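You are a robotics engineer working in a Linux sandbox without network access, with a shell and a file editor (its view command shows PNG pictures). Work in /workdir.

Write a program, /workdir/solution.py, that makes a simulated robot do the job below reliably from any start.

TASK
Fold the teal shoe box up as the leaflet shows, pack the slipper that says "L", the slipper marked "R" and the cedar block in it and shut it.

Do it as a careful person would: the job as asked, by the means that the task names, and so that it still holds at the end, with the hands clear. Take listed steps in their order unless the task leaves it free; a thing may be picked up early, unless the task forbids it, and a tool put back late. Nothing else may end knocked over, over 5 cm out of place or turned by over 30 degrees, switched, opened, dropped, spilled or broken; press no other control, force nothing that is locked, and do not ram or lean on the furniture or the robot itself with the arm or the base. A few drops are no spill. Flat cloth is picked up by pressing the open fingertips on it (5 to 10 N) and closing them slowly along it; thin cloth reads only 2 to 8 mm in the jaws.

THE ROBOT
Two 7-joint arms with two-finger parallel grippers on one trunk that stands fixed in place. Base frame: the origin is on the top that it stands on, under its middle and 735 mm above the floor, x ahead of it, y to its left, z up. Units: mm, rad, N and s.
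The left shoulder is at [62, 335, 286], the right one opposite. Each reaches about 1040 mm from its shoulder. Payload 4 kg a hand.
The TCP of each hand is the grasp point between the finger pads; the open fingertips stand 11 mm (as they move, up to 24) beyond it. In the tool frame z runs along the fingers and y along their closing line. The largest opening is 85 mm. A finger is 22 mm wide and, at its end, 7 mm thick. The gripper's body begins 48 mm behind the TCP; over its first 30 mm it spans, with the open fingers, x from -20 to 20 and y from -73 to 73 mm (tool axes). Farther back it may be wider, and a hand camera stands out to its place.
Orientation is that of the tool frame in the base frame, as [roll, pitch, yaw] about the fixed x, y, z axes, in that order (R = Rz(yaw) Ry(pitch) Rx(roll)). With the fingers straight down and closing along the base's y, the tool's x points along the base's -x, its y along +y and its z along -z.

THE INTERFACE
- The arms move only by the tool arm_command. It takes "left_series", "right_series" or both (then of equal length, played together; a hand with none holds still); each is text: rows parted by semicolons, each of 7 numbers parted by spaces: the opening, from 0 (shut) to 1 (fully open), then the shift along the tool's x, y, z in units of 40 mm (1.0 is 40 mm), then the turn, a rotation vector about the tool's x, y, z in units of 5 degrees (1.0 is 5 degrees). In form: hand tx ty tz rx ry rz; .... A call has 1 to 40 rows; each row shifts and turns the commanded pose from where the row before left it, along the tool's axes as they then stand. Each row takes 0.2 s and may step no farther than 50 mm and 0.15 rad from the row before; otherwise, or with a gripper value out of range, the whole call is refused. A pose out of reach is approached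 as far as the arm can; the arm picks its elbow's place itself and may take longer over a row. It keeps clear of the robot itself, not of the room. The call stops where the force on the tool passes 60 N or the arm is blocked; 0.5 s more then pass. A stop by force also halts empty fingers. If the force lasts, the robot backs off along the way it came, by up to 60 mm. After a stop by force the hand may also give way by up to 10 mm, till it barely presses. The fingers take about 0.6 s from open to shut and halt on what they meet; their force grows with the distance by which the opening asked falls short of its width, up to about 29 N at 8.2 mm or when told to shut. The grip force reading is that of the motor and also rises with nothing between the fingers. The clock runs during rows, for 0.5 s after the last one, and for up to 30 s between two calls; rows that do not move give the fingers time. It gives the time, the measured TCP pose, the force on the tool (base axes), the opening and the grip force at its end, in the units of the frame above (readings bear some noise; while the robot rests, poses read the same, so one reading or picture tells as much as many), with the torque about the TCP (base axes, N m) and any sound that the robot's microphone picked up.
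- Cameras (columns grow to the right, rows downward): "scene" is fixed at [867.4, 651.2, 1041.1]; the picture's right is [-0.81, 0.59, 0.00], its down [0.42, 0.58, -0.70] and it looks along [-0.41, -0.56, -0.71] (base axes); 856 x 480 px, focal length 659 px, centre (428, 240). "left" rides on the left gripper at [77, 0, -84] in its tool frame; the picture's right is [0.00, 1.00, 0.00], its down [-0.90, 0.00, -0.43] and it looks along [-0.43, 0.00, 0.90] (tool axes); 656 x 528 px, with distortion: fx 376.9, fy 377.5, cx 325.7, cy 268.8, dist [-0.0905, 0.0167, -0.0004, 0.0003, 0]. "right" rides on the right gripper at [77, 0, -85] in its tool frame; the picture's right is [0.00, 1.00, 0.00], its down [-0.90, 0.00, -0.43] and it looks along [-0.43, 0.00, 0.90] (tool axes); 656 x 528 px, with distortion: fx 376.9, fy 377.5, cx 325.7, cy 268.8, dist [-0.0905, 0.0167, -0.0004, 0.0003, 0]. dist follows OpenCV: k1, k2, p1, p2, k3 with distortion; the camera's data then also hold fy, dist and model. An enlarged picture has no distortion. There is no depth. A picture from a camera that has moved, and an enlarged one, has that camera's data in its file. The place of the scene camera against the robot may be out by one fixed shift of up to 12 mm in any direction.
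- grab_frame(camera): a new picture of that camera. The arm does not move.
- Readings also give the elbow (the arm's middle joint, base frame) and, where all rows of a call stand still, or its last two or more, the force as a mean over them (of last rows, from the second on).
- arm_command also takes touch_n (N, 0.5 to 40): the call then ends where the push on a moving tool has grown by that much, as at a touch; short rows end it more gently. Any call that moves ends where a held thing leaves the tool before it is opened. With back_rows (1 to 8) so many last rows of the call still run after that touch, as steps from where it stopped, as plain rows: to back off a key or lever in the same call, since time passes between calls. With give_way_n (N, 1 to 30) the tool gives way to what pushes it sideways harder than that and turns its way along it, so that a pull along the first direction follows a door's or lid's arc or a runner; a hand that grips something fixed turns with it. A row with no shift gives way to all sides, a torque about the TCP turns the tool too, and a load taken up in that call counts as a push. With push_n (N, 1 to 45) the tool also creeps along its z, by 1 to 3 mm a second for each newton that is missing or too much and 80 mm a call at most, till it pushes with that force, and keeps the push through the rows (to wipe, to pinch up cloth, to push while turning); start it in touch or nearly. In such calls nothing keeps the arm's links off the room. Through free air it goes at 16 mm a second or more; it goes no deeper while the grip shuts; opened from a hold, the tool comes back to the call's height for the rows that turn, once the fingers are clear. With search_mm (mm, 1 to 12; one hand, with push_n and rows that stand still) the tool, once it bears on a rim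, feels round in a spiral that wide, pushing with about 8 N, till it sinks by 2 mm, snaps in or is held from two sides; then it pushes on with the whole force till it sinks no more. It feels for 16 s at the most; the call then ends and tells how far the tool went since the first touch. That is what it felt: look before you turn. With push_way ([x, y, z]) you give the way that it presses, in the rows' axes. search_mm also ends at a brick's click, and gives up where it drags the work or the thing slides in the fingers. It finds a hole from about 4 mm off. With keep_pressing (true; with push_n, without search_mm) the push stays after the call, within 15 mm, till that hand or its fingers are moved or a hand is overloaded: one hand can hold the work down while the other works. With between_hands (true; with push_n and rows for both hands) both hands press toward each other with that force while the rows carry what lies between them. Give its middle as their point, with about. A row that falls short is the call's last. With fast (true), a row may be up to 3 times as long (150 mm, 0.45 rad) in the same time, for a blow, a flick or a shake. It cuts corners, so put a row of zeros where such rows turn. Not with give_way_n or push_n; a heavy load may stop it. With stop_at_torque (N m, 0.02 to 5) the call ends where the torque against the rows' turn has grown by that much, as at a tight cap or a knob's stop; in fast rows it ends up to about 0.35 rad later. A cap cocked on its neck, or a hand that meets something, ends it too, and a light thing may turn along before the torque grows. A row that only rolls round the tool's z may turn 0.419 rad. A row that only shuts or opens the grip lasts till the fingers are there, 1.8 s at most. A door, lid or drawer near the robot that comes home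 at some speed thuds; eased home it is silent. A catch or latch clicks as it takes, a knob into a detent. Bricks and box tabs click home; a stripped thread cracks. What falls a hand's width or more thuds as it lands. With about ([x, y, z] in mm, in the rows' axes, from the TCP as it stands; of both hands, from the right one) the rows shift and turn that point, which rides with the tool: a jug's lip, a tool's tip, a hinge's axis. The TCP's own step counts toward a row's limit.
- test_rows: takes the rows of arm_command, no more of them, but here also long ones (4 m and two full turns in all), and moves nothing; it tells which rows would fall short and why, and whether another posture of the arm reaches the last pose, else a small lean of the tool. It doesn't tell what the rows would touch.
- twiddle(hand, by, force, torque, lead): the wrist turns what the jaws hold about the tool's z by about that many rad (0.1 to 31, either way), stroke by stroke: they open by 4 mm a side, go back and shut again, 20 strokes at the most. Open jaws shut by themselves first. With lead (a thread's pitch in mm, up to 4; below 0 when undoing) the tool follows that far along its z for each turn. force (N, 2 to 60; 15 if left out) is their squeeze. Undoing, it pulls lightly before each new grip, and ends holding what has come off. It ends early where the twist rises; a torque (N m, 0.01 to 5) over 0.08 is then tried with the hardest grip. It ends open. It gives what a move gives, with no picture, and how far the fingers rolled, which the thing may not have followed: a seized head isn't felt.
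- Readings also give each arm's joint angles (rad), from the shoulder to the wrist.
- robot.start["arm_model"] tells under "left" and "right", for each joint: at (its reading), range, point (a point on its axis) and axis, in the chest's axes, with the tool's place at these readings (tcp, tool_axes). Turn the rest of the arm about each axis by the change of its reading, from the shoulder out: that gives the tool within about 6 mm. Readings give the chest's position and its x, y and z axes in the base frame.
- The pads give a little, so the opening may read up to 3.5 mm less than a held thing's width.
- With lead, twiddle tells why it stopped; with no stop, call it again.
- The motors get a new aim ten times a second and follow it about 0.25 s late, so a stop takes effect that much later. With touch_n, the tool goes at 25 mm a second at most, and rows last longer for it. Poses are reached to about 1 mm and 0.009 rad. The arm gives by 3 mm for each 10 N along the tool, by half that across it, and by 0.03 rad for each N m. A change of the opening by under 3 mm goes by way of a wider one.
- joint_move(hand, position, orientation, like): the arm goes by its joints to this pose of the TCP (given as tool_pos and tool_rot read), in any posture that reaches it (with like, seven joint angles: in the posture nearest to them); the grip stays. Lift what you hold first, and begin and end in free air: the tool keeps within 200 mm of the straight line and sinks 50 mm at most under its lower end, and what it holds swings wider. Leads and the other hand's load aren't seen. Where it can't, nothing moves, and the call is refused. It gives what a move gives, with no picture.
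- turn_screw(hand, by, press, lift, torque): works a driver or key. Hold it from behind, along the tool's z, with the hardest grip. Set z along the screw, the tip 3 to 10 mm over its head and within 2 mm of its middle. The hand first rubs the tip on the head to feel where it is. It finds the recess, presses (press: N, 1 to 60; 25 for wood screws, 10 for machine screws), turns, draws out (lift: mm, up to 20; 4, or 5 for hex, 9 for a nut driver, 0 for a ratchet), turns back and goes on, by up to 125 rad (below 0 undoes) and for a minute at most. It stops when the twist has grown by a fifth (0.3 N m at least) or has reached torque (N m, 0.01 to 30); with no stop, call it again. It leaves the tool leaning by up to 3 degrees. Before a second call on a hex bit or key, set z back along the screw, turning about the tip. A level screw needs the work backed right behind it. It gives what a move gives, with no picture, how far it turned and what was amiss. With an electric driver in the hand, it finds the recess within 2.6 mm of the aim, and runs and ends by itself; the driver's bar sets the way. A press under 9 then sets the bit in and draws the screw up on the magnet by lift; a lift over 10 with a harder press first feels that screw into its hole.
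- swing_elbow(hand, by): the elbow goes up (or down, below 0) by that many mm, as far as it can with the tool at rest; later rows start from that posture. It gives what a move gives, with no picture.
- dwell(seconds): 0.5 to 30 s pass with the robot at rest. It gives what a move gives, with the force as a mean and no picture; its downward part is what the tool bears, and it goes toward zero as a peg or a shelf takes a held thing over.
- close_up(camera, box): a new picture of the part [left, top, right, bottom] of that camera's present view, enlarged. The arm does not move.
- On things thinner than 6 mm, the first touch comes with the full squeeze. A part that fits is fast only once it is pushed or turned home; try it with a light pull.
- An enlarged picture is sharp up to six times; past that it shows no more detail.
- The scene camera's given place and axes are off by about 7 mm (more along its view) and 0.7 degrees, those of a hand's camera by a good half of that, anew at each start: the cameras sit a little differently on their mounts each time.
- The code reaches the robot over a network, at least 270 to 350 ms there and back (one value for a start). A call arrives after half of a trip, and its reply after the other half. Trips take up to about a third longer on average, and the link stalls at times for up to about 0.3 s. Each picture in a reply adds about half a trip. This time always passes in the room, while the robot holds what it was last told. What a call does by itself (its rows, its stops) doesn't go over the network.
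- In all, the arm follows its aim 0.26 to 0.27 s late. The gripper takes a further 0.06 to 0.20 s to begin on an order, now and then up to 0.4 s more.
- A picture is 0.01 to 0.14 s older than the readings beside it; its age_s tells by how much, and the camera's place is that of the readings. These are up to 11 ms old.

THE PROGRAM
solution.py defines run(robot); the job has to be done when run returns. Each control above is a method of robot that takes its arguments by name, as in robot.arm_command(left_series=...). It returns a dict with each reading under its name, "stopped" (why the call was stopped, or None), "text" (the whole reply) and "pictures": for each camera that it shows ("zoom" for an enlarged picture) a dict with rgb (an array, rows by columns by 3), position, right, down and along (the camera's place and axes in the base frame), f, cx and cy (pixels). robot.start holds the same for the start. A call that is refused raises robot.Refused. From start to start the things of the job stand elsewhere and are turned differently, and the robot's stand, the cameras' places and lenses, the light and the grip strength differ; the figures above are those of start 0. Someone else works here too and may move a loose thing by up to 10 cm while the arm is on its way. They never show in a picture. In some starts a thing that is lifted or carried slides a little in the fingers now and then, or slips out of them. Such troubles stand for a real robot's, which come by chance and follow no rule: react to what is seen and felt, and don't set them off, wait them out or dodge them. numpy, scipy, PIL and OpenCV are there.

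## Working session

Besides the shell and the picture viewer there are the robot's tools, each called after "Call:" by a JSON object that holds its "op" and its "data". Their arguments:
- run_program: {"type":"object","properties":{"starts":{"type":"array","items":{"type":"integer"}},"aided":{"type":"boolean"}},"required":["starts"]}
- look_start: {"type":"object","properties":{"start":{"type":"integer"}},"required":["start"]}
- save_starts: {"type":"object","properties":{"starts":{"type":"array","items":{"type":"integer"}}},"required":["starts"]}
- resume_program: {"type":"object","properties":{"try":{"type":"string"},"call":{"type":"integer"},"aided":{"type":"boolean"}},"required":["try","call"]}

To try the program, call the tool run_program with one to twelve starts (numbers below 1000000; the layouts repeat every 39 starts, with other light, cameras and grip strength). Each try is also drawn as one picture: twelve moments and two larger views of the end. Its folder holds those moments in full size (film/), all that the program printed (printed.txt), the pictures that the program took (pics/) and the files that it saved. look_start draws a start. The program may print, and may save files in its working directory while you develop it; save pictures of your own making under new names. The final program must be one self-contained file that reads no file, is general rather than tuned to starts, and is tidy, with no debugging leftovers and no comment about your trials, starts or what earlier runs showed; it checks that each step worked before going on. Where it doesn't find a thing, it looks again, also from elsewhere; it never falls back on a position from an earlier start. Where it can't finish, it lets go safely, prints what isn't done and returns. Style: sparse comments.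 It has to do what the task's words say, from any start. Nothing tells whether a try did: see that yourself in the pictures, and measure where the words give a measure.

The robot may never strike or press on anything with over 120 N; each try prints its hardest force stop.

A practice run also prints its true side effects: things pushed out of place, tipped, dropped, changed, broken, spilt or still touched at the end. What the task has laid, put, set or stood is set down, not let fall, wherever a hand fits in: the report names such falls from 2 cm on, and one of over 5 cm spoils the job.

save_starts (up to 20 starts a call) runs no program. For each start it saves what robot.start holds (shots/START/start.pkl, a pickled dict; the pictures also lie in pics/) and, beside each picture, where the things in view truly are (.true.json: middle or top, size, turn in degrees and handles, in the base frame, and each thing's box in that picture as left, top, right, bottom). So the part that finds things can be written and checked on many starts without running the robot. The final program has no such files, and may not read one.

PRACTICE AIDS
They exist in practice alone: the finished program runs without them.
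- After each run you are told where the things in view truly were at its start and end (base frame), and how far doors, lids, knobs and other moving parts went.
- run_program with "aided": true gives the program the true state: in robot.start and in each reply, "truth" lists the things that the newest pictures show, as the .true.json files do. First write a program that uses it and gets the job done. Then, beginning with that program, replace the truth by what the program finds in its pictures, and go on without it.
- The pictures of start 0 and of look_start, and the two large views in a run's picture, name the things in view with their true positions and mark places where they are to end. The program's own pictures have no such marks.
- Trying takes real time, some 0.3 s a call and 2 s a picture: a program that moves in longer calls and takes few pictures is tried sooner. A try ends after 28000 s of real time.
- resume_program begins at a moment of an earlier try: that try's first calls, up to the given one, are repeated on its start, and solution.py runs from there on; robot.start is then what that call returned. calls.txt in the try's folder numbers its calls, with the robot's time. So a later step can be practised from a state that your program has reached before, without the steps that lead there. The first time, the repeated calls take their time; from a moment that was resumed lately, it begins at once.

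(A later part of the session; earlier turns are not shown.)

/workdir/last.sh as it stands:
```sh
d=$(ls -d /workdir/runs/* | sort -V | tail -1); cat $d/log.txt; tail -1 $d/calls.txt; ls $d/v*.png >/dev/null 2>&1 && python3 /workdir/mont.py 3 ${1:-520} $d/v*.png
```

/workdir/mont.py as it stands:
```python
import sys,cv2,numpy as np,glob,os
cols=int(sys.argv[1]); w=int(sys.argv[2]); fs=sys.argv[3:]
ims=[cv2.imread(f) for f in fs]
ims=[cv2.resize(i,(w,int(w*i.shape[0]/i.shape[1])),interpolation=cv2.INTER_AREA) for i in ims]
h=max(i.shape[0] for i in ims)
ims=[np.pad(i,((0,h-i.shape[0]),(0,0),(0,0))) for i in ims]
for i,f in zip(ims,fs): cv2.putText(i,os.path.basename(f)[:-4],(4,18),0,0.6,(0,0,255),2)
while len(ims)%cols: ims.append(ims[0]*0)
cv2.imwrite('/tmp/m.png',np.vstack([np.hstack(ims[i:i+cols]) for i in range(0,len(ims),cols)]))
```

```bash
sh /workdir/last.sh
```

```text
enter right margin -0.19 [ 0.3 -0.  -0.1  2.5 -0.8  0.5  0.4]
table tip [165.3 -29.4  -0.5] F [0.4 0.6 2. ] Fo [-0.3  0.4  0.8] box [280, -57, 2] y103 t0 
push tip [150.6 -28.8  -0.7] F [0.8 0.3 2.4] Fo [-0.1  0.3  0.6] box [273, -58, 2] y103 t0 
pried tip [ 91.8 -29.1  49.7] F [ 0.2 -0.3  0.3] Fo [ 0.2  1.2 -0.4] box [266, -60, 2] y103 t0 
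over tip [40.8 45.7 37.2] F [-0.4 -0.1  0.4] Fo [ 1.3  0.3 -0.3] box [266, -60, 2] y103 t0 
front tip [115.2  45.6 150.7] F [ 0.1 -0.3 -0.2] Fo [ 0.1 -0.2  0.2] box [266, -60, 2] y103 t0 
14 45.1 s close_up
```

```bash
cd /workdir && ls && cat mk.sh last.sh && cat dev/base.py dev/kin.py
```

```text
dev
fitk.py
last.sh
log.txt
mk.sh
mont.py
pics
rect.py
runs
shots
solution.py
start0
tab.py
trace.txt
cd /workdir; cat dev/base.py dev/kin.py "$@" > solution.py
d=$(ls -d /workdir/runs/* | sort -V | tail -1); cat $d/log.txt; tail -1 $d/calls.txt; ls $d/v*.png >/dev/null 2>&1 && python3 /workdir/mont.py 3 ${1:-520} $d/v*.png
import time, re, builtins
import numpy as np
import cv2
from scipy.spatial.transform import Rotation as Rot
_log = open('log.txt', 'w')
def print(*a): builtins.print(*a, file=_log, flush=True)

def unit(v):
    v = np.asarray(v, float)
    return v / np.linalg.norm(v)
def rot(axis, deg):
    return Rot.from_rotvec(unit(axis) * np.radians(deg)).as_matrix()
def frame(z, x):
    z = unit(z); x = np.asarray(x, float); x = unit(x - z * (x @ z))
    return np.column_stack([x, np.cross(z, x), z])
def cs(deg): return np.cos(np.radians(deg)), np.sin(np.radians(deg))
EX, EY, EZ = np.eye(3)
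HANDS = ('left', 'right')
np.set_printoptions(precision=1, suppress=True, linewidth=200)

def densify(cur, paths, step, turn):
    out = {h: [] for h in paths}
    for i in range(max(map(len, paths.values()))):
        nxt = {}; n = 1
        for h, v in paths.items():
            w = tuple(v[min(i, len(v) - 1)]) + (None, None)
            nxt[h] = tuple(cur[h][k] if w[k] is None else w[k] for k in range(3))
            n = max(n, int(np.ceil(np.linalg.norm(nxt[h][0] - cur[h][0]) / step)), int(np.ceil(Rot.from_matrix(cur[h][1].T @ nxt[h][1]).magnitude() / turn)))
        for h in paths:
            p, R, _ = cur[h]; d = nxt[h][0] - p; rv = Rot.from_matrix(R.T @ nxt[h][1]).as_rotvec()
            out[h] += [(p + d * k / n, R @ Rot.from_rotvec(rv * k / n).as_matrix(), nxt[h][2]) for k in range(1, n + 1)]
        cur = nxt
    return out

class Rig:
    def __init__(s, robot):
        s.robot = robot; s.p = {}; s.R = {}; s.g = {}; s.f = {}; s.q = {}; s.w = {}; s.truth = {}; s.tq = {}
        s.take(robot.start)
        if not s.p: s.take(robot.dwell(seconds=0.5))
        s.cp = dict(s.p); s.cR = dict(s.R)
        for h in HANDS: s.g[h] = min(1, max(0, s.w[h] / 85)) if s.w[h] > 5 else 0
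        s.chain = {h: Chain(START0, h) for h in HANDS}
    def take(s, r):
        s.last = r
        for t in r.get('truth') or []:
            s.truth[t['name'].replace('teal shoe box', '').strip()] = t
        if r.get('truth'): s.fresh = [t['name'].replace('teal shoe box', '').strip() for t in r['truth']]
        if 'left_tool_pos' not in r: return r
        ex = [l for l in r['text'].split('\n') if not re.match('(left|right)[_ ]|chest|clock|stops so', l)]
        if ex: print('   >>', ex)
        for h in HANDS:
            s.p[h] = np.array(r[h + '_tool_pos'], float)
            s.R[h] = Rot.from_euler('xyz', r[h + '_tool_rot']).as_matrix()
            s.f[h] = np.array(r[h + '_contact_force']); s.q[h] = np.array(r[h + '_joint angles']); s.w[h] = r[h + '_width']
            s.tq[h] = np.array(r[h + '_ft_torque'])
        return r
    def go(s, step=40, turn=0.13, **kw):
        paths = {h: kw.pop(h) for h in HANDS if h in kw}
        paths = {h: (v if isinstance(v, list) else [v]) for h, v in paths.items()}
        while True:
            paths = densify({h: (s.cp[h], s.cR[h], s.g[h]) for h in paths}, paths, step + 1e-6, turn + 1e-6)
            args = {}
            for h, v in paths.items():
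                rows = [[g, *(R0.T @ (p - p0) / 40), *(np.degrees(Rot.from_matrix(R0.T @ R).as_rotvec()) / 5)] for (p0, R0, _), (p, R, g) in zip([(s.cp[h], s.cR[h], 0)] + v, v[:40])]
                args[h + '_series'] = '; '.join(' '.join('%.5f' % x for x in r) for r in rows)
            r = s.take(s.robot.arm_command(**args, **kw)); k = len(rows)
            m = re.search(r'row (\d+)', r['stopped'] or '')
            if m: k = int(m.group(1))
            s.err = {h: s.p[h] - v[-1][0] for h, v in paths.items()}
            for h, v in paths.items():
                s.cp[h], s.cR[h], s.g[h] = v[k - 1]
                if r['stopped'] or 'give_way_n' in kw: s.cp[h], s.cR[h] = s.p[h], s.R[h]
                elif 'push_n' in kw:
                    w = s.cR[h] @ unit(kw.get('push_way', EZ)); s.cp[h] = s.cp[h] + w * ((s.p[h] - s.cp[h]) @ w + 0.3 * max(0, -s.f[h] @ w) * (0.5 + 0.5 * (w @ s.cR[h][:, 2]) ** 2))
            paths = {h: v[k:] for h, v in paths.items()}
            if not paths[h] or (r['stopped'] and 'left the tool' not in r['stopped']): return r
    def jump(s, h, p, R, like=None):
        kw = {} if like is None else {'like': list(map(float, like))}
        r = s.take(s.robot.joint_move(hand=h, position=list(map(float, p)), orientation=list(map(float, Rot.from_matrix(R).as_euler('xyz'))), **kw))
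        s.cp[h], s.cR[h] = np.array(p, float), R
        return r
    def margin(s, h, q, path):
        ch = s.chain[h]; m = 9
        for p, R, _ in path:
            q, e = ch.ik(q, p, R)
            if e > 0.01: return -9, q
            pts = ch.fk(q)[2]
            m = min(m, (q - ch.lim[:, 0]).min(), (ch.lim[:, 1] - q).min(), (pts[3, 2] - 250) / 300)
        return m, q
    def enter(s, h, path):
        path = densify({h: path[0]}, {h: path}, 60, 0.3)[h]
        p, R, g = path[0]; ch = s.chain[h]; sg = -1 if h == 'left' else 1
        w = p - 309 * R[:, 2] - ch.pt[0]; az = np.arctan2(w[1], w[0]) * sg; best = []
        for q3 in (0, -0.5, 0.5):
            for q7 in (-2, 0, 2):
                q, e = ch.ik([az + q3 * 0.8, 0.6, q3, 1.6, 0, 0.9, q7], p, R, 60); q = (q + np.pi) % (2 * np.pi) - np.pi
                if e < 0.01:
                    m = s.margin(h, q, path)[0]; best.append((min(m, 0.4) - 0.05 * abs(q[2] + 0.2) - 0.01 * np.abs(q - s.q[h]).sum(), m, q))
        _, m, q = max(best, key=lambda b: b[0])
        if m < 0.15: print('enter', h, 'margin %.2f' % m, q)
        s.jump(h, p, R, q)
    def snap(s, cam, name=None):
        r = s.take(s.robot.grab_frame(camera=cam)); p = r['pictures'][cam]
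        if name: cv2.imwrite(name + '.png', p['rgb'][:, :, ::-1])
        return p
    def zoom(s, cam, pt, half, name, pic=None):
        p = pic or s.snap(cam); d = np.asarray(pt) - p['position']; z = d @ p['along']
        u = p['cx'] + p['f'] * (d @ p['right']) / z; v = p['cy'] + p['f'] * (d @ p['down']) / z; k = half * p['f'] / z
        H, W = p['rgb'].shape[:2]
        r = s.take(s.robot.close_up(camera=cam, box=[int(max(0, u - k)), int(max(0, v - k)), int(min(W, u + k)), int(min(H, v + k))]))
        cv2.imwrite(name + '.png', r['pictures']['zoom']['rgb'][:, :, ::-1])
    def angles(s):
        b = s.truth['']
        return f"box {[int(x) for x in b['centre']]} y{b['yaw']:.0f} t{b['tilt']} " + ' '.join(''.join(w[0] for w in k.split()) + ('=' if k in s.fresh else '~') + '%.0f' % t['now'] for k, t in sorted(s.truth.items()) if 'now' in t and abs(t['now']) > 0.5)

def setup(robot):
    global r
    r = Rig(robot); setbox(); r.n = 0; r.scene = robot.start['pictures'].get('scene')
def setbox():
    global B, c
    b = r.truth['']; B = rot(EZ, b['yaw'] - 90); c = np.array(b['centre']) * [1, 1, 0]
def W(*p): return c + B @ np.array(p, float)
def rep(n, h='left'):
    o = HANDS[h == 'left']
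    print(n, 'tip', B.T @ (r.p[h] + r.R[h][:, 2] * tiplen(r.g[h]) - c), 'F', B.T @ r.f[h], 'Fo', B.T @ r.f[o], r.angles())
def see(name, at=(0, 0, 70), half=190):
    r.scene = r.scene or r.snap('scene'); r.n += 1; r.zoom('scene', W(*at), half, 'v%02d_%s' % (r.n, name), r.scene)
def wait(t): return r.take(r.robot.dwell(seconds=t))
def tiplen(g): return np.interp(g, [0, .25, .5, .75, 1], [24.5, 24.3, 22.3, 18, 11])
def TP(p, z=-EZ, x=EX, g=0, off=(0, 0, 0)):
    R = B @ frame(z, x); return (W(*p) - R @ (np.array(off, float) + [0, 0, tiplen(g)]), R, g)
def press(h, n, keep=True, rows=4):
    return r.go(**{h: [(None,)] * rows}, push_n=n, keep_pressing=keep, push_way=list(map(float, r.cR[h].T @ -EZ)))
def mv(h, path, **kw): return r.go(**{h: path}, **kw)
def up(h, dz): return mv(h, (r.cp[h] + [0, 0, dz],))
START0 = {'arm_model': {'left': {'at': [0.43005, 0.20787, -0.29531, 1.55107, 0.06109, 1.39155, 2.41135], 'range': [[-3.05433, 3.05433], [-2.19911, 2.19911], [-3.05433, 3.05433], [0.03491, 2.53073], [-3.05433, 3.05433], [-2.04204, 2.04204], [-3.05433, 3.05433]], 'point': [[60.0, 330.0, -128.3], [62.2, 334.9, 0.0], [104.4, 322.6, 205.9], [139.7, 299.7, 412.1], [288.3, 158.1, 375.4], [365.8, 88.4, 356.5], [365.7, 88.3, 189.0]], 'axis': [[0.0, 0.0, -1.0], [0.4169, 0.9089, 0.0], [0.1876, -0.0861, 0.9785], [0.6577, 0.7508, -0.0601], [0.7331, -0.6564, -0.1781], [0.6671, 0.745, 0.0], [0.0001, -0.0001, -1.0]], 'slides': [False, False, False, False, False, False, False], 'tcp': [365.7, 88.3, 47.0], 'tool_axes': [[-1.0, 0.0001, -0.0001], [0.0001, 1.0, -0.0001], [0.0001, -0.0001, -1.0]]}, 'right': {'at': [-0.59359, 0.58591, -1.31947, 1.45805, 0.56618, 1.52699, 2.43543], 'range': [[-3.05433, 3.05433], [-2.19911, 2.19911], [-3.05433, 3.05433], [0.03491, 2.53073], [-3.05433, 3.05433], [-2.04204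, 2.04204], [-3.05433, 3.05433]], 'point': [[60.0, -330.0, -128.3], [57.0, -334.5, 0.0], [149.9, -404.8, 175.3], [242.9, -465.7, 354.0], [398.1, -326.5, 348.5], [478.5, -257.7, 344.0], [478.6, -257.5, 176.5]], 'axis': [[0.0, 0.0, 1.0], [0.5593, 0.829, 0.0], [-0.4584, 0.3093, -0.8332], [-0.5299, 0.6576, 0.5356], [-0.7606, -0.6478, 0.0429], [-0.6484, 0.7613, -0.0004], [-0.001, -0.0004, 1.0]], 'slides': [False, False, False, False, False, False, False], 'tcp': [478.7, -257.5, 34.5], 'tool_axes': [[-1.0, 0.0007, -0.001], [0.0007, 1.0, 0.0004], [0.001, 0.0004, -1.0]]}}, 'chest position': [-0.0, 0.2, 285.8]}

def skew(a):
    return np.array([[0, -a[2], a[1]], [a[2], 0, -a[0]], [-a[1], a[0], 0]])

class Chain:
    def __init__(s, start, hand):
        m = start['arm_model'][hand]
        s.at = np.array(m['at']); s.lim = np.array(m['range'])
        o = np.array(start['chest position'])
        s.pt = np.array(m['point']) + o; s.ax = np.array([unit(a) for a in m['axis']])
        s.K = np.array([skew(a) for a in s.ax]); s.K2 = s.K @ s.K
        s.tcp = np.array(m['tcp']) + o; s.R0 = Rot.from_matrix(np.array(m['tool_axes']).T).as_matrix()
    def fk(s, q):
        d = (np.asarray(q) - s.at)[:, None, None]
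        E = np.eye(3) + np.sin(d) * s.K + (1 - np.cos(d)) * s.K2
        R = np.eye(3); t = np.zeros(3); pts = np.empty((7, 3)); axs = np.empty((7, 3))
        for i in range(7):
            pts[i] = R @ s.pt[i] + t; axs[i] = R @ s.ax[i]
            R = R @ E[i]; t = pts[i] - R @ s.pt[i]
        return R @ s.tcp + t, R @ s.R0, pts, axs
    def ik(s, q, p, R, n=30):
        q = np.array(q, float)
        for _ in range(n):
            p1, R1, pts, axs = s.fk(q)
            e = np.r_[(p - p1) / 300, Rot.from_matrix(R @ R1.T).as_rotvec()]
            if np.abs(e).max() < 1e-3: break
            J = np.vstack([np.cross(axs, p1 - pts).T / 300, axs.T])
            dq = J.T @ np.linalg.solve(J @ J.T + 1e-4 * np.eye(6), e)
            q += dq / max(1, np.abs(dq).max() / 0.4)
        return q, np.abs(e).max()
```

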